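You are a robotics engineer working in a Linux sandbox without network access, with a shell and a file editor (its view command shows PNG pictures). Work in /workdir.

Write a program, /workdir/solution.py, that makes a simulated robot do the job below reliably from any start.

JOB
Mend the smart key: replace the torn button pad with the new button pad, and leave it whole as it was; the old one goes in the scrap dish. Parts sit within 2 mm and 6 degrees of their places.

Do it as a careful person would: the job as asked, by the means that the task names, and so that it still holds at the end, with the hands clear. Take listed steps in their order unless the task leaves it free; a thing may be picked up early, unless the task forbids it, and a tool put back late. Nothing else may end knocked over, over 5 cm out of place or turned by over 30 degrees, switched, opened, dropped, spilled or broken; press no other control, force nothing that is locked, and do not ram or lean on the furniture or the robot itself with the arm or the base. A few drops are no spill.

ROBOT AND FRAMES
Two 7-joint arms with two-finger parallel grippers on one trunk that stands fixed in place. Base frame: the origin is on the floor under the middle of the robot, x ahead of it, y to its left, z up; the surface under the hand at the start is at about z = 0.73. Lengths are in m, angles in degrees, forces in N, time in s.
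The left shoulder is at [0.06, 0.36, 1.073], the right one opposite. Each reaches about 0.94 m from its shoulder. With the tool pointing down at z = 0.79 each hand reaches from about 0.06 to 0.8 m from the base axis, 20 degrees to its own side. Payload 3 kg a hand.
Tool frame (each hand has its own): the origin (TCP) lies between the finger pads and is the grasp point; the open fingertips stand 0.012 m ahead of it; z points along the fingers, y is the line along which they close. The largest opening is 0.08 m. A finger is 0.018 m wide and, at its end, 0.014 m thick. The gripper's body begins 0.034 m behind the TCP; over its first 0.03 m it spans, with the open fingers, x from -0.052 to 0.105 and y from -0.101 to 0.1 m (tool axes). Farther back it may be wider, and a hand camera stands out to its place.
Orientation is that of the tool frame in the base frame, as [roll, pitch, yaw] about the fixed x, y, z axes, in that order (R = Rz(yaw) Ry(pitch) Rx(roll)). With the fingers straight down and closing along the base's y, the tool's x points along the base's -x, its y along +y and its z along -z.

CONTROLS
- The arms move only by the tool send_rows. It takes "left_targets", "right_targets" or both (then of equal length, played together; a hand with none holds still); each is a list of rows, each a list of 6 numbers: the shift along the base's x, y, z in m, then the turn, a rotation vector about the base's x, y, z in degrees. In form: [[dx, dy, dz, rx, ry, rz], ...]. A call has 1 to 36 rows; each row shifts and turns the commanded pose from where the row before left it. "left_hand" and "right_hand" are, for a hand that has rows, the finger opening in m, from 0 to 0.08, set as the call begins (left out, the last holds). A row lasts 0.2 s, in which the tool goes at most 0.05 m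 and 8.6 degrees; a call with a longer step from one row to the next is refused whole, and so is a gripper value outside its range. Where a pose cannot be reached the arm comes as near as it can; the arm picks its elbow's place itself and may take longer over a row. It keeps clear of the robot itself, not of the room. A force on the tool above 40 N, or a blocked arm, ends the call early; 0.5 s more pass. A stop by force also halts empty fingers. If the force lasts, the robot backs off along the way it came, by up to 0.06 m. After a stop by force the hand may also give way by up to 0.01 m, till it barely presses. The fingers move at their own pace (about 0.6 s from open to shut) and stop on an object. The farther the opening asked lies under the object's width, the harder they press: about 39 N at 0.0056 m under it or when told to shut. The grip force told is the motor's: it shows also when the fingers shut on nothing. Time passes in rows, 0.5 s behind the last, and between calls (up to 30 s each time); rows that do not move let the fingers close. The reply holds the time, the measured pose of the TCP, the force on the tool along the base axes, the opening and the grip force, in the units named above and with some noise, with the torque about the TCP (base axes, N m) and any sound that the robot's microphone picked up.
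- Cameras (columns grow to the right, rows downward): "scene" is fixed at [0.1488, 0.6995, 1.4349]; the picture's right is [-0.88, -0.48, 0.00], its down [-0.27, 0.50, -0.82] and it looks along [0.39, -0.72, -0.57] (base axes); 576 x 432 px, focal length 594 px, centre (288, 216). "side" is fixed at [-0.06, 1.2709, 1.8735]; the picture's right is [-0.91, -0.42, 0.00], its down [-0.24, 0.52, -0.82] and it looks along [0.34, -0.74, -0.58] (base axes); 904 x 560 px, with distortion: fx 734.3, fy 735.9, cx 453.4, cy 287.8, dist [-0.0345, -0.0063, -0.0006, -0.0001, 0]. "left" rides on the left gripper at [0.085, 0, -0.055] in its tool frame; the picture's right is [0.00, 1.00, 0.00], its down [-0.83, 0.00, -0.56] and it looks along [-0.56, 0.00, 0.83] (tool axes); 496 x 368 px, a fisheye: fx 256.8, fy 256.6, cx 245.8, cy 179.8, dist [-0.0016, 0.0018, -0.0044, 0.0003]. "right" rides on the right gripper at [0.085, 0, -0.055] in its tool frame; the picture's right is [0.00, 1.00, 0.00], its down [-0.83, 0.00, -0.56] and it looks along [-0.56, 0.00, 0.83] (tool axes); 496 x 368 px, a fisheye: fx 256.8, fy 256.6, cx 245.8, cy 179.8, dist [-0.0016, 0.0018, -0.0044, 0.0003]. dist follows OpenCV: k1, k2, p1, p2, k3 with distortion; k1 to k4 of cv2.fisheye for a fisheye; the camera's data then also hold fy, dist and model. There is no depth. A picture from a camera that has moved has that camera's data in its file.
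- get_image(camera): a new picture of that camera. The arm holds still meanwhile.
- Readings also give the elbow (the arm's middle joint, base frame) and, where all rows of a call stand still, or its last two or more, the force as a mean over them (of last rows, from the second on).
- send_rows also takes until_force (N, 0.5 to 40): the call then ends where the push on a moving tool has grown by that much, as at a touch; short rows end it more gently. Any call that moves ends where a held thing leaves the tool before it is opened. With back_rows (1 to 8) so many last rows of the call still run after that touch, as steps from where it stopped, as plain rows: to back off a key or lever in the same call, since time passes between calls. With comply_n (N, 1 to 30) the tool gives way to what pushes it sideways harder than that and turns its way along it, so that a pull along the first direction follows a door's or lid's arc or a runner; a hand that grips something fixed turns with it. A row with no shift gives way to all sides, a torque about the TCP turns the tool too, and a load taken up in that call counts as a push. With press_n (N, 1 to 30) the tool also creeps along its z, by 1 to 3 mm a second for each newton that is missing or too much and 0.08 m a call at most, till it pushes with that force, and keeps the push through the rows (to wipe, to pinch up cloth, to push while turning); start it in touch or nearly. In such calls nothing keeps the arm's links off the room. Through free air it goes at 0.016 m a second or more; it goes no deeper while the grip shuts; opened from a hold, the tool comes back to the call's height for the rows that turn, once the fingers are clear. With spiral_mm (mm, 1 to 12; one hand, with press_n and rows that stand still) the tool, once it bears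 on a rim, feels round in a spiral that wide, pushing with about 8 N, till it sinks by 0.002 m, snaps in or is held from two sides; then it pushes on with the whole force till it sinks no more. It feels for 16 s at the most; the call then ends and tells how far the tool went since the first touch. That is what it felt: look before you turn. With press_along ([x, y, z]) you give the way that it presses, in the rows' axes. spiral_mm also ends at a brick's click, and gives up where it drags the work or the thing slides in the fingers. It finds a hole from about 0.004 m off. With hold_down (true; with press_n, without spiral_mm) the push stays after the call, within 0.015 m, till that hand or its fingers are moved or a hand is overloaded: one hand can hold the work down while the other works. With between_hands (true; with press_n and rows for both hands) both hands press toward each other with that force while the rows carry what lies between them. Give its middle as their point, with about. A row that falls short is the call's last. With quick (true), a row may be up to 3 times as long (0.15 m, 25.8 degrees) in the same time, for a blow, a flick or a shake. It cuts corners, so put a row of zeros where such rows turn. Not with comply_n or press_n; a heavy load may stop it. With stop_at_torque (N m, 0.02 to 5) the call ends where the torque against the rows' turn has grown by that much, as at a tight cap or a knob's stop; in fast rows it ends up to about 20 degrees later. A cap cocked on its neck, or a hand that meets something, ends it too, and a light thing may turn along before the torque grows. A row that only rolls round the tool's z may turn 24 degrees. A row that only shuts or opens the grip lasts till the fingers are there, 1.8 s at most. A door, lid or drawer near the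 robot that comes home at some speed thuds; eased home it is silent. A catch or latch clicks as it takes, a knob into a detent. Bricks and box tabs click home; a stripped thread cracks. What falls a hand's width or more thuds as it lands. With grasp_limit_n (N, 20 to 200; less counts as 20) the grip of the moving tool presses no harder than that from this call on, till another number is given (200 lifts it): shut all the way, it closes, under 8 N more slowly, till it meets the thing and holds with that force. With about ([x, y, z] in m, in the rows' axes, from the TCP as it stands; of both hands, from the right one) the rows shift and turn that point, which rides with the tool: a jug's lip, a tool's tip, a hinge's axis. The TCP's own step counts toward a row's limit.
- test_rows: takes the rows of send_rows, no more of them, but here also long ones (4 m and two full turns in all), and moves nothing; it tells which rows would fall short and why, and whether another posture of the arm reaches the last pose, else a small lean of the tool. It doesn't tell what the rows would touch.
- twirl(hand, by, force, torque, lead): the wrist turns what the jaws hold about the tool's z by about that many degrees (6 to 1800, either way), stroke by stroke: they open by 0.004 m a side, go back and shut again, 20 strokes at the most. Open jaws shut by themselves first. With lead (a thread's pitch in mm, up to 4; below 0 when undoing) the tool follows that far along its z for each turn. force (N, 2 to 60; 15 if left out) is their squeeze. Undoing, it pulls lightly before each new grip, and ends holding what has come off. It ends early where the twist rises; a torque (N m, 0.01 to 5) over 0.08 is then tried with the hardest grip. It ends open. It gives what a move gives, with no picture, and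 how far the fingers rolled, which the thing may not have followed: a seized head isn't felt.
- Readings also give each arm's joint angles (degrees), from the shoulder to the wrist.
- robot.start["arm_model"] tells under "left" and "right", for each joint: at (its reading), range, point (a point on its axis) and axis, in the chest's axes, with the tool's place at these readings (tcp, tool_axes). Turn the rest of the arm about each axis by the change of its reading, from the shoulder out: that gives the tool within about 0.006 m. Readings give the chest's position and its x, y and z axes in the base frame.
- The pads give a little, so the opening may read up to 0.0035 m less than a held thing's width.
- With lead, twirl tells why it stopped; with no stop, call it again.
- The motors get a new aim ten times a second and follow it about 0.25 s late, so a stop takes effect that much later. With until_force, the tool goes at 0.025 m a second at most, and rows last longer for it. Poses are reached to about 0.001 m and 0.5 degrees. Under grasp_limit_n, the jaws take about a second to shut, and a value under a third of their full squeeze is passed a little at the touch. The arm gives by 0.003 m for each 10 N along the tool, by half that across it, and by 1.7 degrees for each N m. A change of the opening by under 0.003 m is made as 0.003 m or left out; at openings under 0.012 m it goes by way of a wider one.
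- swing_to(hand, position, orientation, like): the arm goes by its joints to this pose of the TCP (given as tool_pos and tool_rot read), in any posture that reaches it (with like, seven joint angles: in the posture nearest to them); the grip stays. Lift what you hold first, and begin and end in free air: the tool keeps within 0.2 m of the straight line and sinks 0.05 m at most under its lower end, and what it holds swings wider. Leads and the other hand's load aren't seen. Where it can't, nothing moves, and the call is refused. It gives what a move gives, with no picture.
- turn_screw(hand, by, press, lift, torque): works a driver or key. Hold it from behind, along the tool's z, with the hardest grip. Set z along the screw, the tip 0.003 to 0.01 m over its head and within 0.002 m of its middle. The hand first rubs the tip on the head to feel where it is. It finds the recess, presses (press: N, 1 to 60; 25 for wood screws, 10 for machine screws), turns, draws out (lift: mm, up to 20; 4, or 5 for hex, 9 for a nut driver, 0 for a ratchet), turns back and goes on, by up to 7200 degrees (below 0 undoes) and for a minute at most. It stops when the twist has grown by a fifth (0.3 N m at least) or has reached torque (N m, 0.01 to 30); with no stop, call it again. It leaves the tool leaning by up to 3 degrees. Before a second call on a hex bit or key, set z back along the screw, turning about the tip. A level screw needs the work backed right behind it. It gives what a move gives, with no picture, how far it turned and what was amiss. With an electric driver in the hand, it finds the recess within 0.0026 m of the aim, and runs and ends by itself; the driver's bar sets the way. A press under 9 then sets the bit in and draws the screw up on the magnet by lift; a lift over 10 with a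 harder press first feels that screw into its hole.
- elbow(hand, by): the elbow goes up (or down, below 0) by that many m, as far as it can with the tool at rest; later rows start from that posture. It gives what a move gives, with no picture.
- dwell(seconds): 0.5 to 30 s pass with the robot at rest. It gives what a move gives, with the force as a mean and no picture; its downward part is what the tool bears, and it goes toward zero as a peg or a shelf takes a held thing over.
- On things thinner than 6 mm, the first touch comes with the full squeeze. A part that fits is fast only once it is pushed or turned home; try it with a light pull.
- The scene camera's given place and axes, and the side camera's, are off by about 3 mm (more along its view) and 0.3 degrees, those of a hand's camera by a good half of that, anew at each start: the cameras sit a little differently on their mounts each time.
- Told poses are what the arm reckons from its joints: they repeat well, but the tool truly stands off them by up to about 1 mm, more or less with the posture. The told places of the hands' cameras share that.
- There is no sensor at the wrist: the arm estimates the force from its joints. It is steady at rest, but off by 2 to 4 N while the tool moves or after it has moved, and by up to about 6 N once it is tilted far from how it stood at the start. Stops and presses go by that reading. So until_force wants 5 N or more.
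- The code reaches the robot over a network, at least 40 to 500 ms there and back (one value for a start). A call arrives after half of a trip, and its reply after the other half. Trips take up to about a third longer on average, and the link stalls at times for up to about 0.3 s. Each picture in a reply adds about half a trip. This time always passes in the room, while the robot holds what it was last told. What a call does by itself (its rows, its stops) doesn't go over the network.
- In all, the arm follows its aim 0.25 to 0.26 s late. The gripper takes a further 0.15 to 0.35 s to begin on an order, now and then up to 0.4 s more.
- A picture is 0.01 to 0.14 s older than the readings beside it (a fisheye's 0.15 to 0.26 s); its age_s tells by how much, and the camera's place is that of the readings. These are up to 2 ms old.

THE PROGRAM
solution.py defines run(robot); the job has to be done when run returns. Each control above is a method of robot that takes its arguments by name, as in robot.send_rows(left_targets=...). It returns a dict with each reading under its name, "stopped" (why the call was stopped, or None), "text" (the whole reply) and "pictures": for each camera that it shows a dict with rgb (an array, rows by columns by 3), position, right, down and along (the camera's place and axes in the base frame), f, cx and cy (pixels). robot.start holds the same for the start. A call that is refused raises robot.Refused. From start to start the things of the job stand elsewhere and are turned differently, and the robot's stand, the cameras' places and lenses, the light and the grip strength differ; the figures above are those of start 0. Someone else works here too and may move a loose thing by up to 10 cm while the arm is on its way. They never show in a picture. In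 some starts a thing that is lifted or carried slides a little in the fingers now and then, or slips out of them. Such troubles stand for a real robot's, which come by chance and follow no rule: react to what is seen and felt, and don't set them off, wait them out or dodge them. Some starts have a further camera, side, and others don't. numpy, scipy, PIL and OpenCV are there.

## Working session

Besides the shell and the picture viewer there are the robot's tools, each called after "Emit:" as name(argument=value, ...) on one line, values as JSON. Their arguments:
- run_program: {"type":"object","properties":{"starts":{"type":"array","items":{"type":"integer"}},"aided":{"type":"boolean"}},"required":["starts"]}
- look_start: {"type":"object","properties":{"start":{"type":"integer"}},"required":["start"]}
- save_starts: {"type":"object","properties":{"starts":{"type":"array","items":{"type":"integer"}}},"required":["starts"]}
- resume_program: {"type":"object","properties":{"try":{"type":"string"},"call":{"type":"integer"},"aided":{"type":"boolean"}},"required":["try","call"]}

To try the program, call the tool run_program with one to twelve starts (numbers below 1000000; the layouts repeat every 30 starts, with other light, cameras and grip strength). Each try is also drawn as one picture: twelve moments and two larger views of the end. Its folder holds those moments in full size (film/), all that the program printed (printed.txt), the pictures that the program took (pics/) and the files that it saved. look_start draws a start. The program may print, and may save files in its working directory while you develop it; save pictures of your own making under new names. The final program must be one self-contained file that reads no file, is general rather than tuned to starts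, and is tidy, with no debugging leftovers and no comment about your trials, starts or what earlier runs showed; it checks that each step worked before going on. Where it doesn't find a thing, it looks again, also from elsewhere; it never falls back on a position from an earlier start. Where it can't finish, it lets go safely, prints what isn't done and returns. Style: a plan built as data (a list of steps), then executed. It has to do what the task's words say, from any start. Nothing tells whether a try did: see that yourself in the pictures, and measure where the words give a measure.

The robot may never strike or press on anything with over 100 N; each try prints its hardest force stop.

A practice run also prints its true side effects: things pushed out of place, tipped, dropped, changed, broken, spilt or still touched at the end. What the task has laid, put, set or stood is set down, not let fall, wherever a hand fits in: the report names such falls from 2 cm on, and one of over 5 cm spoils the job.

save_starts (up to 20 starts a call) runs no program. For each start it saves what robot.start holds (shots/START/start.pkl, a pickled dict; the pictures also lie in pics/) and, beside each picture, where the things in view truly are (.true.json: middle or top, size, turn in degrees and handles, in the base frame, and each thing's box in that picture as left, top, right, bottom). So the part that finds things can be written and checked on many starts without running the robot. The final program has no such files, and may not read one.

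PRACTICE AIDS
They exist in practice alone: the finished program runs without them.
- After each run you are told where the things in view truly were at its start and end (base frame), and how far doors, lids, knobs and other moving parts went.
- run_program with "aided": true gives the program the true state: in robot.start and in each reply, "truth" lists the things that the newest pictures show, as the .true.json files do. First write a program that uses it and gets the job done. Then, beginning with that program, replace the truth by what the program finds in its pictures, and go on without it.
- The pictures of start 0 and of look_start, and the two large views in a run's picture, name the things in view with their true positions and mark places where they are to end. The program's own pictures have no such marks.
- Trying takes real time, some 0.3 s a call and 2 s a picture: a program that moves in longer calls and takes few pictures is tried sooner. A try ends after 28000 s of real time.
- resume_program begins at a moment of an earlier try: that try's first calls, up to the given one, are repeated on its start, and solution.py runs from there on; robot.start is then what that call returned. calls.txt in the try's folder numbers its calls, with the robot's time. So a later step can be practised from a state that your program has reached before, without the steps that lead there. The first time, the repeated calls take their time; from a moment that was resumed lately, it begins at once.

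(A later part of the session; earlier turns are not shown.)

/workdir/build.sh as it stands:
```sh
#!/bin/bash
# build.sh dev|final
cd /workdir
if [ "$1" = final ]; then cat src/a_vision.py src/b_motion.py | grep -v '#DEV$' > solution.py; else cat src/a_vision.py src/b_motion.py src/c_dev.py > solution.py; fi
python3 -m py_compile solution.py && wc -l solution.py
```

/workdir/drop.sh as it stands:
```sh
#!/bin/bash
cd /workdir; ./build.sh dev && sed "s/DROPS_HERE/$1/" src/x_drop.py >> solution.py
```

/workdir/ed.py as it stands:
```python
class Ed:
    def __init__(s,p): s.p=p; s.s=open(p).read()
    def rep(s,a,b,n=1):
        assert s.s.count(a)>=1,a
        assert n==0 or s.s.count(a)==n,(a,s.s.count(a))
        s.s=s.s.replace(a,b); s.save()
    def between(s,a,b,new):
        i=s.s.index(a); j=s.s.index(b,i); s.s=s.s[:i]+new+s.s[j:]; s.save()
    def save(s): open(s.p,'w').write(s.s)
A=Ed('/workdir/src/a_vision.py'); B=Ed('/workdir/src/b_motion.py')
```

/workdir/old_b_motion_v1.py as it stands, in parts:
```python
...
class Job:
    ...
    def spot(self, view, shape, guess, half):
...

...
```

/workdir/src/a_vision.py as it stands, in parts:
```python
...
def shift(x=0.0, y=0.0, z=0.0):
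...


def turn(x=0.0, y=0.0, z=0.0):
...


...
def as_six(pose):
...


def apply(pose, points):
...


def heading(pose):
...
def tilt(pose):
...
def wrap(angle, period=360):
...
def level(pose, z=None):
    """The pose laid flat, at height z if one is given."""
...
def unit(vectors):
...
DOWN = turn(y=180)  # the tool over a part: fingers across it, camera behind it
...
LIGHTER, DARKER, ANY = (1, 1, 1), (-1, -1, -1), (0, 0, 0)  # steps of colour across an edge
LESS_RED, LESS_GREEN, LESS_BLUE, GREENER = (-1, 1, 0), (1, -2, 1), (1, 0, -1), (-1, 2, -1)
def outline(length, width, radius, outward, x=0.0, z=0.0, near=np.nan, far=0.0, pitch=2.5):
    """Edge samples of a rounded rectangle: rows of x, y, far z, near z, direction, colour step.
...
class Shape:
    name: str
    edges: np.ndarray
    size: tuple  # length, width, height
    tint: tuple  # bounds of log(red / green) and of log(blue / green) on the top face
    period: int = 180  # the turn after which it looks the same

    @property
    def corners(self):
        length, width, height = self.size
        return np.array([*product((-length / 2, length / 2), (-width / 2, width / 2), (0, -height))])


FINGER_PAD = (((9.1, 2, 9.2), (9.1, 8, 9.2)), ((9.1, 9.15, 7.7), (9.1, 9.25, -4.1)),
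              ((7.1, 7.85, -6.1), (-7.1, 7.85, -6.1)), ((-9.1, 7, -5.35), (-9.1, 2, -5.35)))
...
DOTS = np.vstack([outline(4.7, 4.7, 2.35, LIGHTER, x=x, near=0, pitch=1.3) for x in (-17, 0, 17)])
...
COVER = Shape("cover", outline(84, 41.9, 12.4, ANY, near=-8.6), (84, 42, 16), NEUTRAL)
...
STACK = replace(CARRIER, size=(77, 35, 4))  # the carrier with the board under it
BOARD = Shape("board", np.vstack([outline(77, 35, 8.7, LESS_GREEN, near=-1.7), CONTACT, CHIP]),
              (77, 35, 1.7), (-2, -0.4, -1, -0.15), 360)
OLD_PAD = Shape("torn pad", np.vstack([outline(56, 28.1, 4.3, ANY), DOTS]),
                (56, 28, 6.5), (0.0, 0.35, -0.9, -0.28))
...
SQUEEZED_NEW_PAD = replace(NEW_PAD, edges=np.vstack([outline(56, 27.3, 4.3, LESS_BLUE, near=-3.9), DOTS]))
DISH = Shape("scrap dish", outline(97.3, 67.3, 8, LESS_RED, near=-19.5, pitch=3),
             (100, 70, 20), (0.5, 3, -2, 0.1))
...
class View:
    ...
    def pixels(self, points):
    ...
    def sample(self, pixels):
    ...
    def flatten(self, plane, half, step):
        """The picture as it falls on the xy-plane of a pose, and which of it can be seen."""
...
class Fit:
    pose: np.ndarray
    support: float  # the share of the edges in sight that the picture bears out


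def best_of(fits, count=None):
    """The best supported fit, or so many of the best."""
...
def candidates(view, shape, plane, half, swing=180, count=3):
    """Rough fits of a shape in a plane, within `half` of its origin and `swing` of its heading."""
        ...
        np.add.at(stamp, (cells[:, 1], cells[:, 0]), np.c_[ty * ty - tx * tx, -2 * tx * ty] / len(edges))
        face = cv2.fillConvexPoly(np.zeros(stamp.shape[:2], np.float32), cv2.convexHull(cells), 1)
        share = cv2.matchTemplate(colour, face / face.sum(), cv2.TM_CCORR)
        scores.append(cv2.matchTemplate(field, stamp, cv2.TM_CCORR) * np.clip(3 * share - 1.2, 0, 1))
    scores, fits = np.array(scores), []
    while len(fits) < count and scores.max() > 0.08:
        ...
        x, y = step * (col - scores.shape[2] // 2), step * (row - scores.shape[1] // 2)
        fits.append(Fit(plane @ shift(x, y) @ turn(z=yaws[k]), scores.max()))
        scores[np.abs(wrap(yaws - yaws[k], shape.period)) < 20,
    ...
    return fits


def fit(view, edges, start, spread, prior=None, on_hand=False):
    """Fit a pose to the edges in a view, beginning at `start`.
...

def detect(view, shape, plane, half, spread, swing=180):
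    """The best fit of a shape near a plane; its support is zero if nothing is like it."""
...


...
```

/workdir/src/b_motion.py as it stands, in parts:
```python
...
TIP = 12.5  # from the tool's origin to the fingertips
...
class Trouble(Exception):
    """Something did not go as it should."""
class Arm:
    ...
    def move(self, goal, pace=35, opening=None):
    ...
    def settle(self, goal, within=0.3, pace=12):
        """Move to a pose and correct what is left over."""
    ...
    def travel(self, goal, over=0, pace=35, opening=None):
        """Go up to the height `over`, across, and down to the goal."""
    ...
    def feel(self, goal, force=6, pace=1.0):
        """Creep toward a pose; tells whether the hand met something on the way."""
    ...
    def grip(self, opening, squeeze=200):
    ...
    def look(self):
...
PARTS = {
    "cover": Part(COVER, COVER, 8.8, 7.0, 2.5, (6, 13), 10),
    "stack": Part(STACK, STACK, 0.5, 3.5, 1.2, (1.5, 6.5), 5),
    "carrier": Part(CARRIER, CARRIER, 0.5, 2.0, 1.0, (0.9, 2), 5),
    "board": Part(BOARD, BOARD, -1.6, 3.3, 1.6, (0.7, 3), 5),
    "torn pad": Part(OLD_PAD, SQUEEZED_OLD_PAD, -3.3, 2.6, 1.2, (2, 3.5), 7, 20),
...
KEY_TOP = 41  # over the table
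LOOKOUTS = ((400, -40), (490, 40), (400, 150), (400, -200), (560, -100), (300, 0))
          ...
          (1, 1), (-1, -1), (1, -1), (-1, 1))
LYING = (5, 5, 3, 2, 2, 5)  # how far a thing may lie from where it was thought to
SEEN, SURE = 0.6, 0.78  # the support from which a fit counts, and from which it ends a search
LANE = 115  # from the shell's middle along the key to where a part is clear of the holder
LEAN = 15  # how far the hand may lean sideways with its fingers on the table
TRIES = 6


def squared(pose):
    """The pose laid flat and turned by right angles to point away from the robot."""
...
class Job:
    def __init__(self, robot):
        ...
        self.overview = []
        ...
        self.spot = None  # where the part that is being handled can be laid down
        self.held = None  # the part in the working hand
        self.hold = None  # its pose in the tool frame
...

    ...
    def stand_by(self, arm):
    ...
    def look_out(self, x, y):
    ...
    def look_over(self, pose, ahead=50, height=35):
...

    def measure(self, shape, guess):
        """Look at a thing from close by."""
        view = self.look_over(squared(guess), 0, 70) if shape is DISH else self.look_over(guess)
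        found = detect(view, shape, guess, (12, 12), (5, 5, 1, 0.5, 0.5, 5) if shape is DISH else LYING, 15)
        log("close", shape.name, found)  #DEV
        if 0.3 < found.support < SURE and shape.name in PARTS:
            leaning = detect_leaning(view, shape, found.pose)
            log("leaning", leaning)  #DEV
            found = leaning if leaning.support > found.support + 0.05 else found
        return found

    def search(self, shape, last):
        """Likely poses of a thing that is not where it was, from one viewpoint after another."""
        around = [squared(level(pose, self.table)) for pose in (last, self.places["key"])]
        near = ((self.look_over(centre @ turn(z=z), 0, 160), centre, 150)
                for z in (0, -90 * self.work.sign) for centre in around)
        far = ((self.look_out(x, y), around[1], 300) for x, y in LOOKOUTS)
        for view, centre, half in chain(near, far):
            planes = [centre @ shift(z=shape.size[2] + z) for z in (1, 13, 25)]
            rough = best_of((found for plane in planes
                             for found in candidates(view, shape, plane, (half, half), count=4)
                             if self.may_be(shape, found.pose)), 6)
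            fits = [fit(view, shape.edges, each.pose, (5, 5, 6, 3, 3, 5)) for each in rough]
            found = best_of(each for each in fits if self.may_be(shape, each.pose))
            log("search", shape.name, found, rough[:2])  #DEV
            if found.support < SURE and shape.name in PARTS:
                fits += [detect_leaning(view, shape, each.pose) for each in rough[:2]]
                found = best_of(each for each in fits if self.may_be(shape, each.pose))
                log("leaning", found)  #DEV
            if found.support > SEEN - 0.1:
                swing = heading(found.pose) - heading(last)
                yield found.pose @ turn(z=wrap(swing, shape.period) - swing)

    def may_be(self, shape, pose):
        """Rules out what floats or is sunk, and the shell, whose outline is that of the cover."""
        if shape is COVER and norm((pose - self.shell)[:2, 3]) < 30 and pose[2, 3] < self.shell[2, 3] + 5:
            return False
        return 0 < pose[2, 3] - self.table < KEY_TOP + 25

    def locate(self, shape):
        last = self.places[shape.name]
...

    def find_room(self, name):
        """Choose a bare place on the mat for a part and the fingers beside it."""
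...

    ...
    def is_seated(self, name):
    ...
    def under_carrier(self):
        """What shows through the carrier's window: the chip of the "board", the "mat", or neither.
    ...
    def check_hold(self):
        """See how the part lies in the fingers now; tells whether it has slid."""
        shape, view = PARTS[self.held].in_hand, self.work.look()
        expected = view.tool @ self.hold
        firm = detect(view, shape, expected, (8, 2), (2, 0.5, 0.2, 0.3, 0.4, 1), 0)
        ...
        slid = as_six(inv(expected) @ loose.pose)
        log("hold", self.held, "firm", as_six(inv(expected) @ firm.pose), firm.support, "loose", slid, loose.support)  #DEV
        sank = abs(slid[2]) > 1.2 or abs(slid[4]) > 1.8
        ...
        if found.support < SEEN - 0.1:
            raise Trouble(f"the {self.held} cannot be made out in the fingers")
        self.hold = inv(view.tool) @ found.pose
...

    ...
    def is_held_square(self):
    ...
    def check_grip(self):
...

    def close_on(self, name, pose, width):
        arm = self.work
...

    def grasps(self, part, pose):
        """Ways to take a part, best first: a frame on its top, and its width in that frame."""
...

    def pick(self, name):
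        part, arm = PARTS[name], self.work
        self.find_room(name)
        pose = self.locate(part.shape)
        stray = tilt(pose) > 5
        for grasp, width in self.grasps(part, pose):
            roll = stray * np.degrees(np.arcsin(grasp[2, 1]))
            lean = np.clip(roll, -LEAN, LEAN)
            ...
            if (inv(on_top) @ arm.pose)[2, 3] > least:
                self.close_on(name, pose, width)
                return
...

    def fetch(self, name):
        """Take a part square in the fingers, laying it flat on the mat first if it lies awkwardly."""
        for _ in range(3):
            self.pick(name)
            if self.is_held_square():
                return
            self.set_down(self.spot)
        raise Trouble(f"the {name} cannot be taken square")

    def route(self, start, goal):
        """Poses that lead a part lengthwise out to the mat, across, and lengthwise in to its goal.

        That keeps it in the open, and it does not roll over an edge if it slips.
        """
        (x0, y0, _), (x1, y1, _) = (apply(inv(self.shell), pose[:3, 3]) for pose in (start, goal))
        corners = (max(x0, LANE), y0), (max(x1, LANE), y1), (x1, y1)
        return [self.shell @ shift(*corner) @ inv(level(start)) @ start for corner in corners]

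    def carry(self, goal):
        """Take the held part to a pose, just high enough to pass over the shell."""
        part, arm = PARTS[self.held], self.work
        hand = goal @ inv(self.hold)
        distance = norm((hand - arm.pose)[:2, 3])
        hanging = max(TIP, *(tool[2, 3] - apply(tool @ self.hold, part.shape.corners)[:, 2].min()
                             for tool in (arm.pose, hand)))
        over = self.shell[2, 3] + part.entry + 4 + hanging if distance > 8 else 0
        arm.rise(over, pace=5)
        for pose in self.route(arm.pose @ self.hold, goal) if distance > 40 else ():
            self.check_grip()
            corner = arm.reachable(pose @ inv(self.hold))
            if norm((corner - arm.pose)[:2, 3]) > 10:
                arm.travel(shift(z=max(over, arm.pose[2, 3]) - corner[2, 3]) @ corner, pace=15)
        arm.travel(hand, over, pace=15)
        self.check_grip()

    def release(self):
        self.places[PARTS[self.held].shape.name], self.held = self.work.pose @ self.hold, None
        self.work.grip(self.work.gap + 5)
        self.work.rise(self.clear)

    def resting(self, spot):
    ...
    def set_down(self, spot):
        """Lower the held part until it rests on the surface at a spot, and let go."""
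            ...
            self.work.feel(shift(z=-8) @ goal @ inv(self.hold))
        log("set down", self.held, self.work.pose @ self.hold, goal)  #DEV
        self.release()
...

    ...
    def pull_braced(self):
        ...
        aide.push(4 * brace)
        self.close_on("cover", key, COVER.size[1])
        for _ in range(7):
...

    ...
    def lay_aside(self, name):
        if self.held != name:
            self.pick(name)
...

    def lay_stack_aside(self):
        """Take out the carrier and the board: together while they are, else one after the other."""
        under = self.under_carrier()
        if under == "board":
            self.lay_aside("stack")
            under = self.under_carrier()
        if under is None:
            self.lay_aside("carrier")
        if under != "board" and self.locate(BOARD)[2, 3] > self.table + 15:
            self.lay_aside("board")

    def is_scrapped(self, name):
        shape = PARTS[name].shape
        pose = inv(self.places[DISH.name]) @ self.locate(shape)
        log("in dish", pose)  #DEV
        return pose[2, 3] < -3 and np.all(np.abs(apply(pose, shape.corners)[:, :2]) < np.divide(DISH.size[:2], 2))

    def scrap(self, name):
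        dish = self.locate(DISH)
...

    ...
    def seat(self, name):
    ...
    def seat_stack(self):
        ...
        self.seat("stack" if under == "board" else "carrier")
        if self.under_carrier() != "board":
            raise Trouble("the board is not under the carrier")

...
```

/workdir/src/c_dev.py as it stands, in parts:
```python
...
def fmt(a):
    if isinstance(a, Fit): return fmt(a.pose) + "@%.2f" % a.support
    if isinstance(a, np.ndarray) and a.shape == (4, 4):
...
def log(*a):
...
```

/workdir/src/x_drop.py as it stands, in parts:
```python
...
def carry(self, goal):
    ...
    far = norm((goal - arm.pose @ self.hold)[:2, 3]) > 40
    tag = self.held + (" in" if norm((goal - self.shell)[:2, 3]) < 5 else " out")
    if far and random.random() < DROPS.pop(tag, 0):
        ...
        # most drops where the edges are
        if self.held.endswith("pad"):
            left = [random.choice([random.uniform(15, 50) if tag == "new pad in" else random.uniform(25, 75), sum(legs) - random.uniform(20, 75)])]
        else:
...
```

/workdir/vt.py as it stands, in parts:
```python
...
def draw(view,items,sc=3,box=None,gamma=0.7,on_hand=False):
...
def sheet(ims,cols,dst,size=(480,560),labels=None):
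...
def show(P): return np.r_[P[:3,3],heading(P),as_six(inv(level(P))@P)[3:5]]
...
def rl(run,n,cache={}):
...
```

```bash
cd /workdir && cat > /tmp/v.py <<'EOF'
exec(open('/workdir/vt.py').read())
import glob,json
def pics(run,pat):
    n=None;out=[]
    for l in open('runs/%s/log.txt'%run):
        m=re.match(r'   #(\d+) pic right',l)
        if m: n=int(m.group(1))
        if re.match(pat,l):
            p=json.loads(re.search(r'(\[[^\]]*\])',l).group(1)); out.append((n,shift(*p[:3])@turn(z=p[3])@turn(x=p[4],y=p[5]),float(l.split('@')[1][:4])))
    return out
def crop(v,p,r=75):
    c=v.pixels(p[:3,3]); return draw(v,[],sc=3,box=np.maximum(np.r_[c-r,c+r],0).astype(int))
ims=[];lab=[]
for run,pat,idx in (('029_start0','close new pad',(2,3)),('029_start27','close new pad',(2,5))):
    P=pics(run,pat)
    for i in idx: ims.append(crop(rl(run,P[i][0]),P[i][1])); lab.append('%s %d'%(run,P[i][0]))
P=pics('029_start24','search new pad')
for n,p,s in P[:2]: ims.append(crop(rl('029_start24',n),shift(584,-50,752),45)); lab.append(str(n))
P=pics('029_start26','close cover')
for n,p,s in P:
    if p[1,3]<-15 and len(ims)<7: ims.append(crop(rl('029_start26',n),p,110)); lab.append(str(n))
ims.append(crop(rl('029_start26',P[-1][0]),P[-1][1],110)); lab.append('cover')
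sheet(ims,4,'/tmp/s.png',size=(400,400),labels=lab)
EOF
python3 /tmp/v.py
```

```text
(no output)
```

View /tmp/s.png

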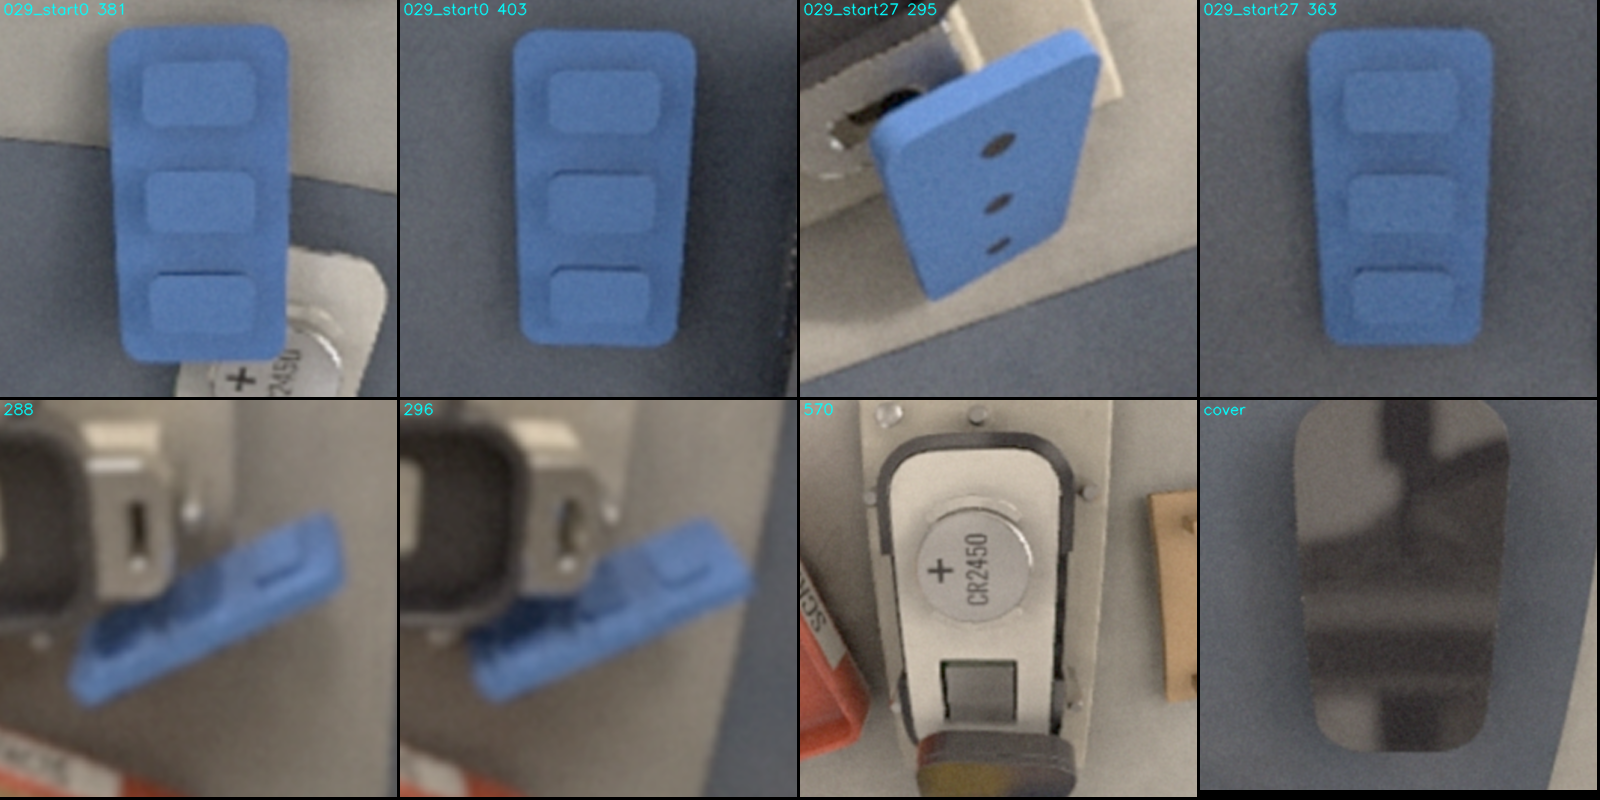

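```bash
cd /workdir && cat >> vt.py <<'EOF'
import glob,json,os
def pics(run,pat):
    n=None;out=[]
    for l in open('runs/%s/log.txt'%run):
        m=re.match(r'   #(\d+) pic right',l)
        if m: n=int(m.group(1))
        if re.match(pat,l):
            p=json.loads(re.search(r'(\[[^\]]*\])',l).group(1)); out.append((n,shift(*p[:3])@turn(z=p[3])@turn(x=p[4],y=p[5]),float(l.split('@')[1][:4])))
    return out
def crop(v,p,r=75):
    c=v.pixels(p[:3,3]); return draw(v,[],sc=3,box=np.maximum(np.r_[c-r,c+r],0).astype(int))
def runs(pat): return [os.path.basename(d) for d in sorted(glob.glob('/workdir/runs/'+pat))]
EOF
cat > /tmp/v.py <<'EOF'
exec(open('/workdir/vt.py').read())
out=[]
for run in runs('02[789]_start*'):
    row=[]
    for n,p,s in pics(run,'(close|search|seated) cover'):
        if s<0.6: continue
        v=rl(run,n); f,_=v.flatten(p,(30,12),2)
        row.append('%.2f'%(np.median(f[...,1])/np.percentile(v.rgb[...,1],98)))
    d=[]
    for n,p,s in pics(run,'(close|seated) (new|torn) pad'):
        if s<0.55: continue
        v=rl(run,n)
        face=v.sample(v.pixels(apply(p,np.array([[(x,y,0) for x in (-17,0,17)] for y in (0,-8,8)],float)))).sum(2)
        d.append(np.median(face[0]/face[1:].mean(0)))
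    print(run[-12:],' '.join(row),'| dots',np.round(sorted(d),2)[[0,-1]] if max(d)<0.75 else np.round(sorted(d),2))
EOF
python3 /tmp/v.py; grep -h -B3 "^!! stopped" runs/02[5789]*/log.txt | grep -E "left the tool" | grep "#" | cut -c1-130
```

```text
027_start11 0.18 0.20 0.21 0.18 0.19 0.18 0.19 0.20 0.20 0.19 0.19 | dots [0.38 0.46]
027_start12 0.21 0.20 0.20 0.19 | dots [0.34 0.42]
027_start13 0.21 0.21 0.20 0.21 | dots [0.37 0.46]
027_start14 0.23 0.23 0.23 0.23 | dots [0.38 0.47]
027_start15 0.25 0.25 0.23 0.24 | dots [0.42 0.52]
027_start16 0.26 0.19 0.21 0.21 0.20 0.20 | dots [0.35 0.46]
027_start17 0.21 0.20 0.18 0.19 | dots [0.34 0.48]
027_start18 0.23 0.23 0.20 0.22 | dots [0.38 0.48]
027_start19 0.18 0.18 0.19 0.19 | dots [0.38 0.45]
027_start20 0.23 0.23 0.22 0.22 | dots [0.39 0.47]
028_start21 0.14 0.13 0.15 | dots [0.33 0.42]
028_start22 0.14 0.15 0.15 | dots [0.32 0.44]
028_start23 0.23 0.24 0.22 | dots [0.38 0.46]
028_start24 0.19 0.18 0.19 | dots [0.39 0.46]
028_start25 0.23 0.23 0.22 | dots [0.37 0.46]
028_start26 0.19 | dots [0.37 0.46]
028_start27 0.20 0.19 0.20 | dots [0.34 0.42]
028_start28 0.22 0.21 0.20 | dots [0.35 0.46]
028_start29 0.22 0.22 0.22 | dots [0.4  0.47]
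029_start0 0.59 0.66 0.24 0.21 | dots [0.36 0.37 0.38 0.39 0.39 0.4  0.4  0.46 0.99 0.99 1.   1.01]
029_start24 0.19 0.20 | dots [0.36 0.45]
029_start26 0.24 0.20 0.19 0.19 0.78 0.74 0.79 0.77 0.74 0.77 0.81 0.85 0.76 0.71 0.53 0.27 0.20 0.21 | dots [0.36 0.49]
029_start27 0.22 0.19 0.18 | dots [0.34 0.34 0.34 0.34 0.35 0.38 0.41 1.   1.04 1.05]
029_start4 0.19 0.19 0.19 0.20 0.19 0.17 | dots [0.37 0.44]
      #50 r n16 [437.7, -32.1, 799.7] F [1.50 -0.40 -1.10] g 15.2/0 stopped in row 8 (right hand): the held thing left the tool; t
      #109 r n2 [575.1, -84.4, 780.8] F [0.50 -2.40 1.50] g 14.3/0 stopped in row 1 (right hand): the held thing left the tool; th
      #52 r n3 [565.3, 40.4, 799.6] F [-1.30 -0.50 -1.80] g 30.6/0 stopped in row 3 (right hand): the held thing left the tool; th
      #113 r n14 [635.0, 29.5, 782.8] F [0.00 -0.50 -0.60] g 20.3/0 stopped in row 13 (right hand): the held thing left the tool; 
      #175 r n8 [639.0, 6.0, 784.5] F [-0.80 -1.90 0.00] g 5.8/0 stopped in row 6 (right hand): the held thing left the tool; the 
      #209 r n9 [616.1, 3.9, 778.8] F [0.10 -1.50 -1.40] g 11.6/0 stopped in row 7 (right hand): the held thing left the tool; the
      #253 r n12 [651.8, -0.7, 784.1] F [0.60 -1.60 0.60] g 3.7/0 stopped in row 10 (right hand): the held thing left the tool; th
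      #485 r n8 [548.9, 111.4, 780.8] F [-0.90 -0.10 1.50] g 0.0/24 stopped in row 6 (right hand): the held thing left the tool; t
```

```bash
cd /workdir && cp src/a_vision.py old_a_vision_v4.py && cp src/b_motion.py old_b_motion_v4.py && cat > /tmp/e5.py <<'EOF'
exec(open('/workdir/ed.py').read())
# ---- vision
A.rep('''    period: int = 180  # the turn after which it looks the same
''','''    period: int = 180  # the turn after which it looks the same
    stance: str = "face up"
    others: tuple = ()  # its shapes in the other stances that a fall may leave it in
''')
A.between('''OLD_PAD = Shape(''','''DISH = Shape''','''OLD_PAD = pad("torn pad", (0.0, 0.35, -0.9, -0.28), ANY, near=np.nan)
NEW_PAD = pad("new pad", (-1.2, -0.18, 0.22, 1.2), LESS_BLUE, near=-3.9)
SQUEEZED_OLD_PAD = replace(OLD_PAD, edges=np.vstack([outline(56, 27.3, 4.3, ANY, near=-3.9), DOTS]))
SQUEEZED_NEW_PAD = replace(NEW_PAD, edges=np.vstack([outline(56, 27.3, 4.3, LESS_BLUE, near=-3.9), DOTS]))
''')
A.rep('''FINGER_PAD = (''','''def pad(name, tint, outward, near):
    """The shape of a button pad: its face has three dark dots, its back has none."""
    face = np.vstack([outline(56, 28.1, 4.3, outward, near=near), DOTS])
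    back, edge = outline(56, 28.1, 4.3, outward, near=-3.9), outline(55, 4.2, 2, outward, near=-27.5)
    return Shape(name, face, (56, 28, 6.5), tint,
                 others=(Shape(name, back, (56, 28, 4), tint, stance="face down"),
                         Shape(name, edge, (56, 6, 28), tint, stance="on edge")))


FINGER_PAD = (''')
A.rep('''    support: float  # the share of the edges in sight that the picture bears out
''','''    support: float  # the share of the edges in sight that the picture bears out
    shape: Shape = None
''')
A.rep('''turn(z=yaws[k]), scores.max()))''','''turn(z=yaws[k]), scores.max(), shape))''')
A.between('''def detect(view''','''XXXX''','') if False else None
s=A.s[:A.s.index('def detect(view')]
A.s=s+'''def refine(view, rough, spread):
    return replace(fit(view, rough.shape.edges, rough.pose, spread), shape=rough.shape)


def detect(view, shape, plane, half, spread, swing=180):
    """The best fit of a shape near a plane; its support is zero if nothing is like it."""
    return best_of(refine(view, rough, spread) for rough in candidates(view, shape, plane, half, swing))


def detect_leaning(view, shape, near):
    """The best fit of a shape at any slant, about the line of sight through a pose."""
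    sight, slants = unit(near[:3, 3] - view.eye), (-45, -30, -15, 0, 15, 30, 45)
    planes = [shift(*depth * sight) @ level(near) @ turn(x=roll, y=pitch)
              for depth, roll, pitch in product((-12, 0, 12), slants, slants) if np.hypot(roll, pitch) < 50]
    rough = [found for plane in planes for found in candidates(view, shape, plane, (14, 14), 22, 1)]
    return best_of(refine(view, found, (5, 5, 6, 8, 8, 5)) for found in best_of(rough, 12))
'''; A.save()

# ---- job
B.rep('''        self.held = None  # the part in the working hand''','''        self.held = None  # the Part in the working hand''')
B.between('''    def measure(self, shape, guess):''','''    def find_room''','''    def measure(self, shape, guess):
        """Look at a thing from close by."""
        if shape is DISH:
            return detect(self.look_over(squared(guess), 0, 70), DISH, guess, (12, 12), STANDING, 15)
        view, stances = self.look_over(guess), (shape, *shape.others)
        found = detect(view, shape, guess, (12, 12), LYING, 15)
        log("close", shape.name, found)  #DEV
        if found.support < SURE and shape.name in PARTS:
            found = best_of(detect(view, each, guess, (12, 12), LYING, 15) for each in stances)
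            log("stance", found)  #DEV
        if 0.3 < found.support < SURE and shape.name in PARTS:
            leaning = best_of(detect_leaning(view, each, found.pose) for each in stances[:2])
            log("leaning", leaning)  #DEV
            found = leaning if leaning.support > found.support + 0.05 else found
        return found

    def search(self, shape, last):
        """Likely poses of a thing that is not where it was, from one viewpoint after another."""
        around = [squared(level(pose, self.table)) for pose in (last, self.places["key"])]
        near = ((self.look_over(centre @ turn(z=z), 0, 160), centre, 150)
                for z in (0, -90 * self.work.sign) for centre in around)
        far = ((self.look_out(x, y), around[1], 300) for x, y in LOOKOUTS)
        for view, centre, half in chain(near, far):
            fits = []
            for each in (shape, *shape.others):
                planes = [centre @ shift(z=each.size[2] + z) for z in (1, 13, 25)]
                rough = best_of((found for plane in planes
                                 for found in candidates(view, each, plane, (half, half), count=4)
                                 if self.may_be(view, found)), 6)
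                fits += [refine(view, found, (5, 5, 6, 3, 3, 5)) for found in rough]
                if best_of(fits).support < SURE and shape.name in PARTS and each.stance != "on edge":
                    fits += [detect_leaning(view, each, found.pose) for found in rough[:2]]
            found = best_of(each for each in fits if self.may_be(view, each))
            log("search", shape.name, found)  #DEV
            if found.support > SEEN - 0.1:
                swing = heading(found.pose) - heading(last)
                yield found.pose @ turn(z=wrap(swing, shape.period) - swing)

    def may_be(self, view, found):
        """Rules out what floats or is sunk, and the open shell, which has the cover's outline."""
        if found.shape is COVER:
            face, _ = view.flatten(found.pose, (30, 12), 2)
            if np.median(face[..., 1]) > 0.4 * np.percentile(view.rgb[..., 1], 98):
                return False
        return 0 < found.pose[2, 3] - self.table < KEY_TOP + 25

    def sight(self, shape):
        """Find a thing where it was or elsewhere, and fit it from right over it."""
        last = self.places[shape.name]
        for guess in chain([last], self.search(shape, last)):
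            for _ in range(3):
                found = self.measure(shape, guess)
                if found.support < SEEN or not self.may_be(self.view, found):
                    break
                if norm(found.pose[:3, 3] - guess[:3, 3]) < 10:
                    self.places[shape.name] = found.pose
                    return found
                guess = found.pose
        raise Trouble(f"the {shape.name} is nowhere to be seen")

    def locate(self, shape):
        return self.sight(shape).pose

''')
B.rep('''LYING = (5, 5, 3, 2, 2, 5)  # how far a thing may lie from where it was thought to
''','''LYING = (5, 5, 3, 2, 2, 5)  # how far a part may lie from where it was thought to
STANDING = (5, 5, 1, 0.5, 0.5, 5)  # the same for what stands on the table
''')
B.between('''        shape, view = PARTS[self.held].in_hand''','''        expected''','''        shape, view = self.held.in_hand, self.work.look()
''')
B.rep('PARTS[self.held]','self.held',0)
B.rep('the {self.held}','the {self.held.shape.name}',0)
B.rep('log("hold", self.held,','log("hold", shape.name,')
B.rep('log("set down", self.held,','log("set down", shape.name,')
B.between('''    def close_on(''','''    def grasps''','''    def close_on(self, part, pose, width):
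        arm = self.work
        arm.grip(0, part.squeeze)
        if not -4.5 < arm.gap - width < 2.5:
            raise Trouble(f"the fingers have not caught the {part.shape.name}")
        self.held, self.width, self.hold = part, arm.gap, inv(arm.pose) @ pose
        self.hold[1, 3] = 0

''')
B.rep('''        part, arm = PARTS[name], self.work
        self.find_room(name)
        pose = self.locate(part.shape)
        stray = tilt(pose) > 5
''','''        self.find_room(name)
        found = self.sight(PARTS[name].shape)
        part, pose, arm = replace(PARTS[name], shape=found.shape), found.pose, self.work
        stray = tilt(pose) > 5 or part.shape.stance == "on edge"
''')
B.rep('self.close_on(name, pose, width)','self.close_on(part, pose, width)')
B.rep('self.close_on("cover", key','self.close_on(PARTS["cover"], key')
B.rep('if self.held != name:','if not self.held:')
B.between('''    def fetch(''','''    def route''','''    def fetch(self, name):
        """Take a part square and face up in the fingers, righting it on the mat first if need be."""
        for _ in range(5):
            self.pick(name)
            if self.held.shape.stance == "on edge":
                self.set_down(self.spot @ turn(x=LEAN))
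            elif not self.is_held_square():
                self.set_down(self.spot)
            elif self.held.shape.stance == "face down":
                self.turn_over()
            else:
                return
        raise Trouble(f"the {name} cannot be taken square")

    def turn_over(self):
        """Pass the held pad to the other hand, which takes it by its ends and lays it on the mat."""
        work, aide, part = self.work, self.aide, self.held
        length, _, thickness = part.shape.size
        work.travel(MEETING @ DOWN, pace=20)
        work.move(MEETING @ turn(x=90 * aide.sign) @ DOWN)
        self.check_grip()
        face = work.pose @ self.hold @ turn(x=180) @ shift(z=thickness)
        taking = face @ turn(z=90 * aide.sign * np.sign(face[0, 0]) + 180) @ shift(z=TIP - 6) @ DOWN
        laying = shift(*self.spot[:3, 3]) @ shift(z=TIP) @ DOWN
        try:
            aide.move(taking @ shift(z=-60), opening=length + 14)
            aide.settle(taking, within=0.6)
            aide.grip(0, part.squeeze)
            log("handover", aide.gap, as_six(inv(taking) @ aide.pose), aide.force, work.force)  #DEV
            if abs(aide.gap - length) > 5:
                raise Trouble(f"the {aide.side} hand has not caught the {part.shape.name}")
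            self.held, self.places[part.shape.name] = None, self.spot @ shift(z=thickness)
            work.grip(work.gap + 10)
            work.move(work.pose @ shift(z=-60))
            self.stand_by(work)
            aide.move(shift(z=120) @ laying, pace=20)
            aide.move(shift(z=15) @ laying, pace=15)
            aide.feel(shift(z=-3) @ laying)
        finally:
            aide.grip(length + 8)
            aide.move(aide.pose @ shift(z=-60))
            self.stand_by(aide)

''')
B.rep('''TRIES = 6
''','''MEETING = shift(430, 0, 930)  # where the hands pass a part
TRIES = 6
''')
B.between('''    def lay_stack_aside(self):''','''    def is_scrapped''','''    def lay_stack_aside(self):
        """Take out the carrier and the board: together while they are, else one after the other."""
        if self.under_carrier() == "board":
            self.lay_aside("stack")
        if not self.is_stacked() and self.locate(BOARD)[2, 3] > self.table + 15:
            self.lay_aside("board")

    def is_stacked(self):
        """Whether the board lies square under the carrier; if in doubt, the carrier is moved off."""
        for _ in range(3):
            under = self.under_carrier()
            if under:
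                return under == "board"
            self.lay_aside("carrier")
        raise Trouble("what lies under the carrier cannot be made out")

''')
B.between('''        under = self.under_carrier()
        if under is None:
            self.lay_aside("carrier")
        if under != "board" and not''','''        if self.under_carrier() != "board":''','''        stacked = self.is_stacked()
        if not stacked and not self.is_seated("board"):
            self.seat("board")
        self.seat("stack" if stacked else "carrier")
''')
B.between('''        shape = PARTS[name].shape
        pose = inv(self.places[DISH.name])''','''    def scrap(''','''        found = self.sight(PARTS[name].shape)
        corners = apply(inv(self.places[DISH.name]) @ found.pose, found.shape.corners)
        log("in dish", inv(self.places[DISH.name]) @ found.pose)  #DEV
        return corners[:, 2].mean() < -6 and np.all(np.abs(corners[:, :2]) < np.divide(DISH.size[:2], 2))

''')
C=Ed('/workdir/src/c_dev.py')
C.rep('''"@%.2f" % a.support''','''"@%.2f" % a.support + (" " + a.shape.stance if a.shape and a.shape.stance != "face up" else "")''')
X=Ed('/workdir/src/x_drop.py')
X.rep('tag = self.held + (','name = "stack" if self.held.shape is STACK else self.held.shape.name\n    tag = name + (')
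X.rep('self.held.endswith','name.endswith')
EOF
python3 /tmp/e5.py; ./build.sh dev
cat > /tmp/v.py <<'EOF'
exec(open('/workdir/vt.py').read())
run='029_start24'
for n,p,s in pics(run,'search new pad')[:8]:
    v=rl(run,n); t=time.time(); out=[]
    for each in (NEW_PAD,*NEW_PAD.others):
        planes=[shift(565,-60,730+each.size[2]+z) for z in (1,13,25)]
        rough=best_of((f for pl in planes for f in candidates(v,each,pl,(150,150),count=4)),6)
        b=best_of(refine(v,f,(5,5,6,3,3,5)) for f in rough)
        if each.stance=='face down' and rough: b=best_of([b]+[detect_leaning(v,each,f.pose) for f in rough[:2]])
        out.append('%s %.2f'%(show(b.pose).round(0),b.support))
    print(n,*out,'%.1fs'%(time.time()-t))
for run in ('029_start0','029_start27'):
  for n,p,s in pics(run,'close new pad'):
    if s>0.3:
        v=rl(run,n); print(run,n,*['%.2f'%detect(v,e,p,(12,12),(5,5,3,2,2,5),15).support for e in (NEW_PAD,*NEW_PAD.others)])
EOF
python3 /tmp/v.py
```

```text
1176 solution.py
288 [592. -58. 736. -63.   0.   0.] 0.37 [585. -49. 757. -72. -38. -18.] 0.78 [589. -50. 758. -62.  -2.   1.] 0.81 12.9s
296 [596. -48. 733. -62.  -2.   0.] 0.37 [589. -47. 749. -51. -25.  15.] 0.75 [588. -47. 759. -62.  -1.   0.] 0.78 12.2s
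304 [0. 0. 0. 0. 0. 0.] 0.00 [0. 0. 0. 0. 0. 0.] 0.00 [586. -47. 760. -63.  -3.  -0.] 0.79 8.5s
307 [0. 0. 0. 0. 0. 0.] 0.00 [587. -25. 728. -48. -32.  27.] 0.63 [587. -58. 771. -63.   1.  -1.] 0.67 7.6s
310 [590. -51. 748. -68.  -2.  -0.] 0.34 [590. -49. 748. -85. -11. -29.] 0.82 [578. -48. 772. -61.  -0.  -1.] 0.75 3.0s
317 [0. 0. 0. 0. 0. 0.] 0.00 [0. 0. 0. 0. 0. 0.] 0.00 [585. -49. 762. -62.  -2.  -0.] 0.89 1.5s
319 [0. 0. 0. 0. 0. 0.] 0.00 [0. 0. 0. 0. 0. 0.] 0.00 [585. -50. 766. -61.  -1.   1.] 0.90 0.8s
321 [590. -48. 749. -60.  -3.   1.] 0.45 [581. -50. 759. -68.  -7.  -7.] 0.76 [590. -47. 760. -62.   1.  -1.] 0.76 2.9s
029_start0 351 0.98 0.97 0.55
029_start0 381 0.62 0.95 0.53
029_start0 403 0.65 0.98 0.57
029_start0 441 0.64 0.98 0.56
029_start27 266 0.98 0.98 0.51
029_start27 295 0.84 0.89 0.53
029_start27 329 0.52 0.76 0.51
029_start27 363 0.66 0.97 0.58
```

```bash
cd /workdir && python3 - <<'EOF'
exec(open('/workdir/ed.py').read())
B.rep('turn(z=90 * aide.sign * np.sign(face[0, 0]) + 180)','turn(z=-90 * aide.sign)')
X=Ed('/workdir/src/x_drop.py')
X.between('            left = [random.choice','        else:','''            left = [sum(legs) - random.uniform(55, 75) if tag == "new pad in" else random.uniform(55, 75)]
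''')
EOF
./drop.sh '{"torn pad out":1,"new pad in":1}'
```

```text
1176 solution.py
```

Emit:
run_program(starts=[1,2,3,5,6], aided=true)

```text
start 1: the program ran to its end; ended at 652 s after 395 calls; force stops 0; side effects: none; picture: runs/030_start1/film.png
truly, at the start (base frame, m): new button pad middle [0.38, 0.006, 0.747], turned -115.0 degrees; smart key cover middle [0.465, -0.01, 0.763], turned -90.0 degrees; scrap top [0.552, -0.033, 0.734], turned -82.0 degrees; polishing cloth middle [0.507, 0.353, 0.755], its own corners [[0.464, 0.328, 0.748], [0.518, 0.255, 0.733], [0.56, 0.352, 0.733], [0.444, 0.466, 0.733]], 22% lying open; open plastic bag middle [0.8, -0.195, 0.789]; smart key leaflet middle [0.793, 0.108, 0.863], turned -90.0 degrees; small plastic bag middle [0.808, -0.302, 0.744]; small plastic bag middle [0.813, -0.385, 0.744]; yellow screwdriver middle [0.795, -0.507, 0.75], turned 92.0 degrees; blue screwdriver middle [0.836, -0.505, 0.749], turned 98.0 degrees; scrap dish middle [0.552, -0.033, 0.74], turned -82.0 degrees; work board middle [0.938, -0.372, 0.736], turned 89.0 degrees; smart key shell middle [0.465, -0.003, 0.757], turned -90.0 degrees
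truly, at the end (base frame, m): new button pad middle [0.465, -0.01, 0.755], turned -89.0 degrees; smart key cover middle [0.465, -0.011, 0.763], turned -89.0 degrees; torn button pad middle [0.551, -0.033, 0.737], turned -172.0 degrees; scrap top [0.553, -0.032, 0.734], turned -82.0 degrees; smart key shell middle [0.465, -0.004, 0.757], turned -89.0 degrees; pad rest middle [0.381, 0.005, 0.738], turned -116.0 degrees; scrap dish middle [0.553, -0.032, 0.74], turned -82.0 degrees; care kit case middle [0.45, 0.645, 0.744], turned -90.0 degrees; polishing cloth middle [0.507, 0.353, 0.755], its own corners [[0.464, 0.328, 0.748], [0.518, 0.255, 0.733], [0.56, 0.352, 0.733], [0.444, 0.466, 0.733]], 22% lying open; smart key leaflet middle [0.793, 0.108, 0.863], turned -90.0 degrees; open plastic bag middle [0.8, -0.195, 0.789]
INJECT torn pad out [70.  0. 13.]
put the torn pad in the scrap dish: injected
seat the new pad: stopped in row 5 (right hand): the held thing left the tool; the commanded pose is now the measured one
seat the new pad: stopped in row 9 (right hand): the held thing left the tool; the commanded pose is now the measured one
The key is mended.

start 2: the program ran to its end; ended at 645 s after 364 calls; force stops 0; side effects: none; picture: runs/030_start2/film.png
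truly, at the start (base frame, m): new button pad middle [0.496, -0.033, 0.747], turned -103.0 degrees; smart key cover middle [0.615, -0.01, 0.763], turned -90.0 degrees; scrap top [0.72, -0.034, 0.734], turned -105.0 degrees; polishing cloth middle [0.657, 0.353, 0.755], its own corners [[0.614, 0.328, 0.748], [0.668, 0.255, 0.733], [0.71, 0.352, 0.733], [0.594, 0.466, 0.733]], 22% lying open; pad rest middle [0.496, -0.033, 0.738], turned -103.0 degrees; smart key shell middle [0.615, -0.003, 0.757], turned -90.0 degrees; scrap dish middle [0.72, -0.034, 0.74], turned -105.0 degrees
truly, at the end (base frame, m): new button pad middle [0.615, -0.01, 0.755], turned -91.0 degrees; smart key cover middle [0.615, -0.01, 0.763], turned -91.0 degrees; torn button pad middle [0.72, -0.034, 0.737], turned 164.0 degrees; scrap top [0.721, -0.034, 0.734], turned -105.0 degrees; smart key shell middle [0.615, -0.004, 0.757], turned -90.0 degrees; scrap dish middle [0.721, -0.034, 0.74], turned -105.0 degrees; pad rest middle [0.496, -0.033, 0.738], turned -103.0 degrees; care kit case middle [0.6, 0.645, 0.744], turned -90.0 degrees; smart key leaflet middle [0.952, 0.133, 0.863], turned -89.0 degrees; polishing cloth middle [0.657, 0.353, 0.755], its own corners [[0.614, 0.328, 0.748], [0.668, 0.255, 0.733], [0.71, 0.352, 0.733], [0.594, 0.466, 0.733]], 22% lying open; open plastic bag middle [0.95, -0.195, 0.789]
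INJECT torn pad out [66. -0. 13.]
put the torn pad in the scrap dish: injected
INJECT new pad in [74. -0. 13.]
seat the new pad: injected
seat the new pad: stopped in row 3 (right hand): the held thing left the tool; the commanded pose is now the measured one
The key is mended.

start 3: the program ran to its end; ended at 703 s after 377 calls; force stops 0; side effects: none; picture: runs/030_start3/film.png
truly, at the start (base frame, m): new button pad middle [0.326, 0.05, 0.747], turned -119.0 degrees; smart key cover middle [0.465, 0.09, 0.763], turned -90.0 degrees; scrap top [0.592, 0.126, 0.734], turned 142.0 degrees; polishing cloth middle [0.507, 0.453, 0.755], its own corners [[0.463, 0.428, 0.748], [0.518, 0.355, 0.733], [0.56, 0.452, 0.733], [0.444, 0.566, 0.733]], 22% lying open; open plastic bag middle [0.8, -0.095, 0.789]; smart key leaflet middle [0.805, 0.279, 0.863], turned -91.0 degrees; smart key shell middle [0.465, 0.097, 0.757], turned -90.0 degrees; scrap dish middle [0.592, 0.126, 0.74], turned 142.0 degrees; small plastic bag middle [0.808, -0.202, 0.744]; small plastic bag middle [0.813, -0.285, 0.744]
truly, at the end (base frame, m): new button pad middle [0.465, 0.091, 0.755], turned -90.0 degrees; smart key cover middle [0.465, 0.09, 0.763], turned -89.0 degrees; torn button pad middle [0.592, 0.126, 0.737], turned -38.0 degrees; scrap top [0.592, 0.127, 0.734], turned 142.0 degrees; smart key shell middle [0.465, 0.097, 0.757], turned -89.0 degrees; scrap dish middle [0.592, 0.127, 0.74], turned 142.0 degrees; pad rest middle [0.326, 0.05, 0.738], turned -119.0 degrees; polishing cloth middle [0.507, 0.453, 0.755], its own corners [[0.463, 0.428, 0.748], [0.518, 0.355, 0.733], [0.56, 0.452, 0.733], [0.444, 0.566, 0.733]], 22% lying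 open; care kit case middle [0.45, 0.745, 0.744], turned -90.0 degrees; smart key leaflet middle [0.805, 0.279, 0.863], turned -91.0 degrees; open plastic bag middle [0.8, -0.095, 0.789]
INJECT torn pad out [56.  0. 13.]
put the torn pad in the scrap dish: injected
INJECT new pad in [75.  1. 13.]
seat the new pad: injected
The key is mended.

start 5: the program ran to its end; ended at 578 s after 377 calls; force stops 0; side effects: none; picture: runs/030_start5/film.png
truly, at the start (base frame, m): new button pad middle [0.402, 0.003, 0.747], turned -86.0 degrees; smart key cover middle [0.465, 0.04, 0.763], turned -90.0 degrees; scrap top [0.587, 0.038, 0.734], turned -175.0 degrees; smart key leaflet middle [0.809, 0.155, 0.863], turned -90.0 degrees; polishing cloth middle [0.507, 0.403, 0.755], its own corners [[0.464, 0.378, 0.748], [0.518, 0.305, 0.733], [0.56, 0.402, 0.733], [0.444, 0.516, 0.733]], 22% lying open; open plastic bag middle [0.8, -0.145, 0.789]; small plastic bag middle [0.808, -0.252, 0.744]; scrap dish middle [0.587, 0.038, 0.74], turned -175.0 degrees; smart key shell middle [0.465, 0.047, 0.757], turned -90.0 degrees; small plastic bag middle [0.813, -0.335, 0.744]; pad rest middle [0.402, 0.003, 0.738], turned -86.0 degrees
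truly, at the end (base frame, m): new button pad middle [0.466, 0.04, 0.755], turned -90.0 degrees; smart key cover middle [0.465, 0.039, 0.763], turned -90.0 degrees; torn button pad middle [0.586, 0.038, 0.737], turned -176.0 degrees; scrap top [0.587, 0.038, 0.734], turned -175.0 degrees; smart key shell middle [0.465, 0.046, 0.757], turned -90.0 degrees; pad rest middle [0.402, 0.003, 0.738], turned -86.0 degrees; scrap dish middle [0.587, 0.038, 0.74], turned -175.0 degrees; polishing cloth middle [0.507, 0.403, 0.755], its own corners [[0.464, 0.378, 0.748], [0.518, 0.305, 0.733], [0.56, 0.402, 0.733], [0.444, 0.516, 0.733]], 22% lying open; care kit case middle [0.45, 0.695, 0.744], turned -90.0 degrees; smart key leaflet middle [0.809, 0.155, 0.863], turned -90.0 degrees; open plastic bag middle [0.8, -0.145, 0.789]
INJECT torn pad out [70.  1. 13.]
put the torn pad in the scrap dish: injected
INJECT new pad in [69.  0. 13.]
seat the new pad: injected
The key is mended.

start 6: the program ran to its end; ended at 782 s after 401 calls; force stops 0; side effects: none; picture: runs/030_start6/film.png
truly, at the start (base frame, m): new button pad middle [0.428, -0.053, 0.747], turned -81.0 degrees; smart key cover middle [0.565, -0.06, 0.763], turned -90.0 degrees; scrap top [0.66, -0.069, 0.734], turned -118.0 degrees; smart key shell middle [0.565, -0.053, 0.757], turned -90.0 degrees; polishing cloth middle [0.607, 0.303, 0.755], its own corners [[0.564, 0.278, 0.748], [0.618, 0.205, 0.733], [0.66, 0.302, 0.733], [0.544, 0.416, 0.733]], 22% lying open; pad rest middle [0.428, -0.053, 0.738], turned -81.0 degrees; scrap dish middle [0.66, -0.069, 0.74], turned -118.0 degrees
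truly, at the end (base frame, m): new button pad middle [0.565, -0.06, 0.755], turned 90.0 degrees; smart key cover middle [0.565, -0.06, 0.763], turned -90.0 degrees; torn button pad middle [0.66, -0.069, 0.737], turned -29.0 degrees; scrap top [0.661, -0.069, 0.734], turned -118.0 degrees; smart key shell middle [0.565, -0.054, 0.757], turned -90.0 degrees; scrap dish middle [0.661, -0.069, 0.74], turned -118.0 degrees; pad rest middle [0.428, -0.053, 0.738], turned -81.0 degrees; care kit case middle [0.55, 0.595, 0.744], turned -90.0 degrees; smart key leaflet middle [0.9, 0.063, 0.863], turned -93.0 degrees; polishing cloth middle [0.607, 0.303, 0.755], its own corners [[0.564, 0.278, 0.748], [0.618, 0.205, 0.733], [0.66, 0.302, 0.733], [0.544, 0.416, 0.733]], 22% lying open; open plastic bag middle [0.9, -0.245, 0.789]
INJECT torn pad out [58. -0. 13.]
put the torn pad in the scrap dish: injected
INJECT new pad in [55. -0. 14.]
seat the new pad: injected
The key is mended.
```

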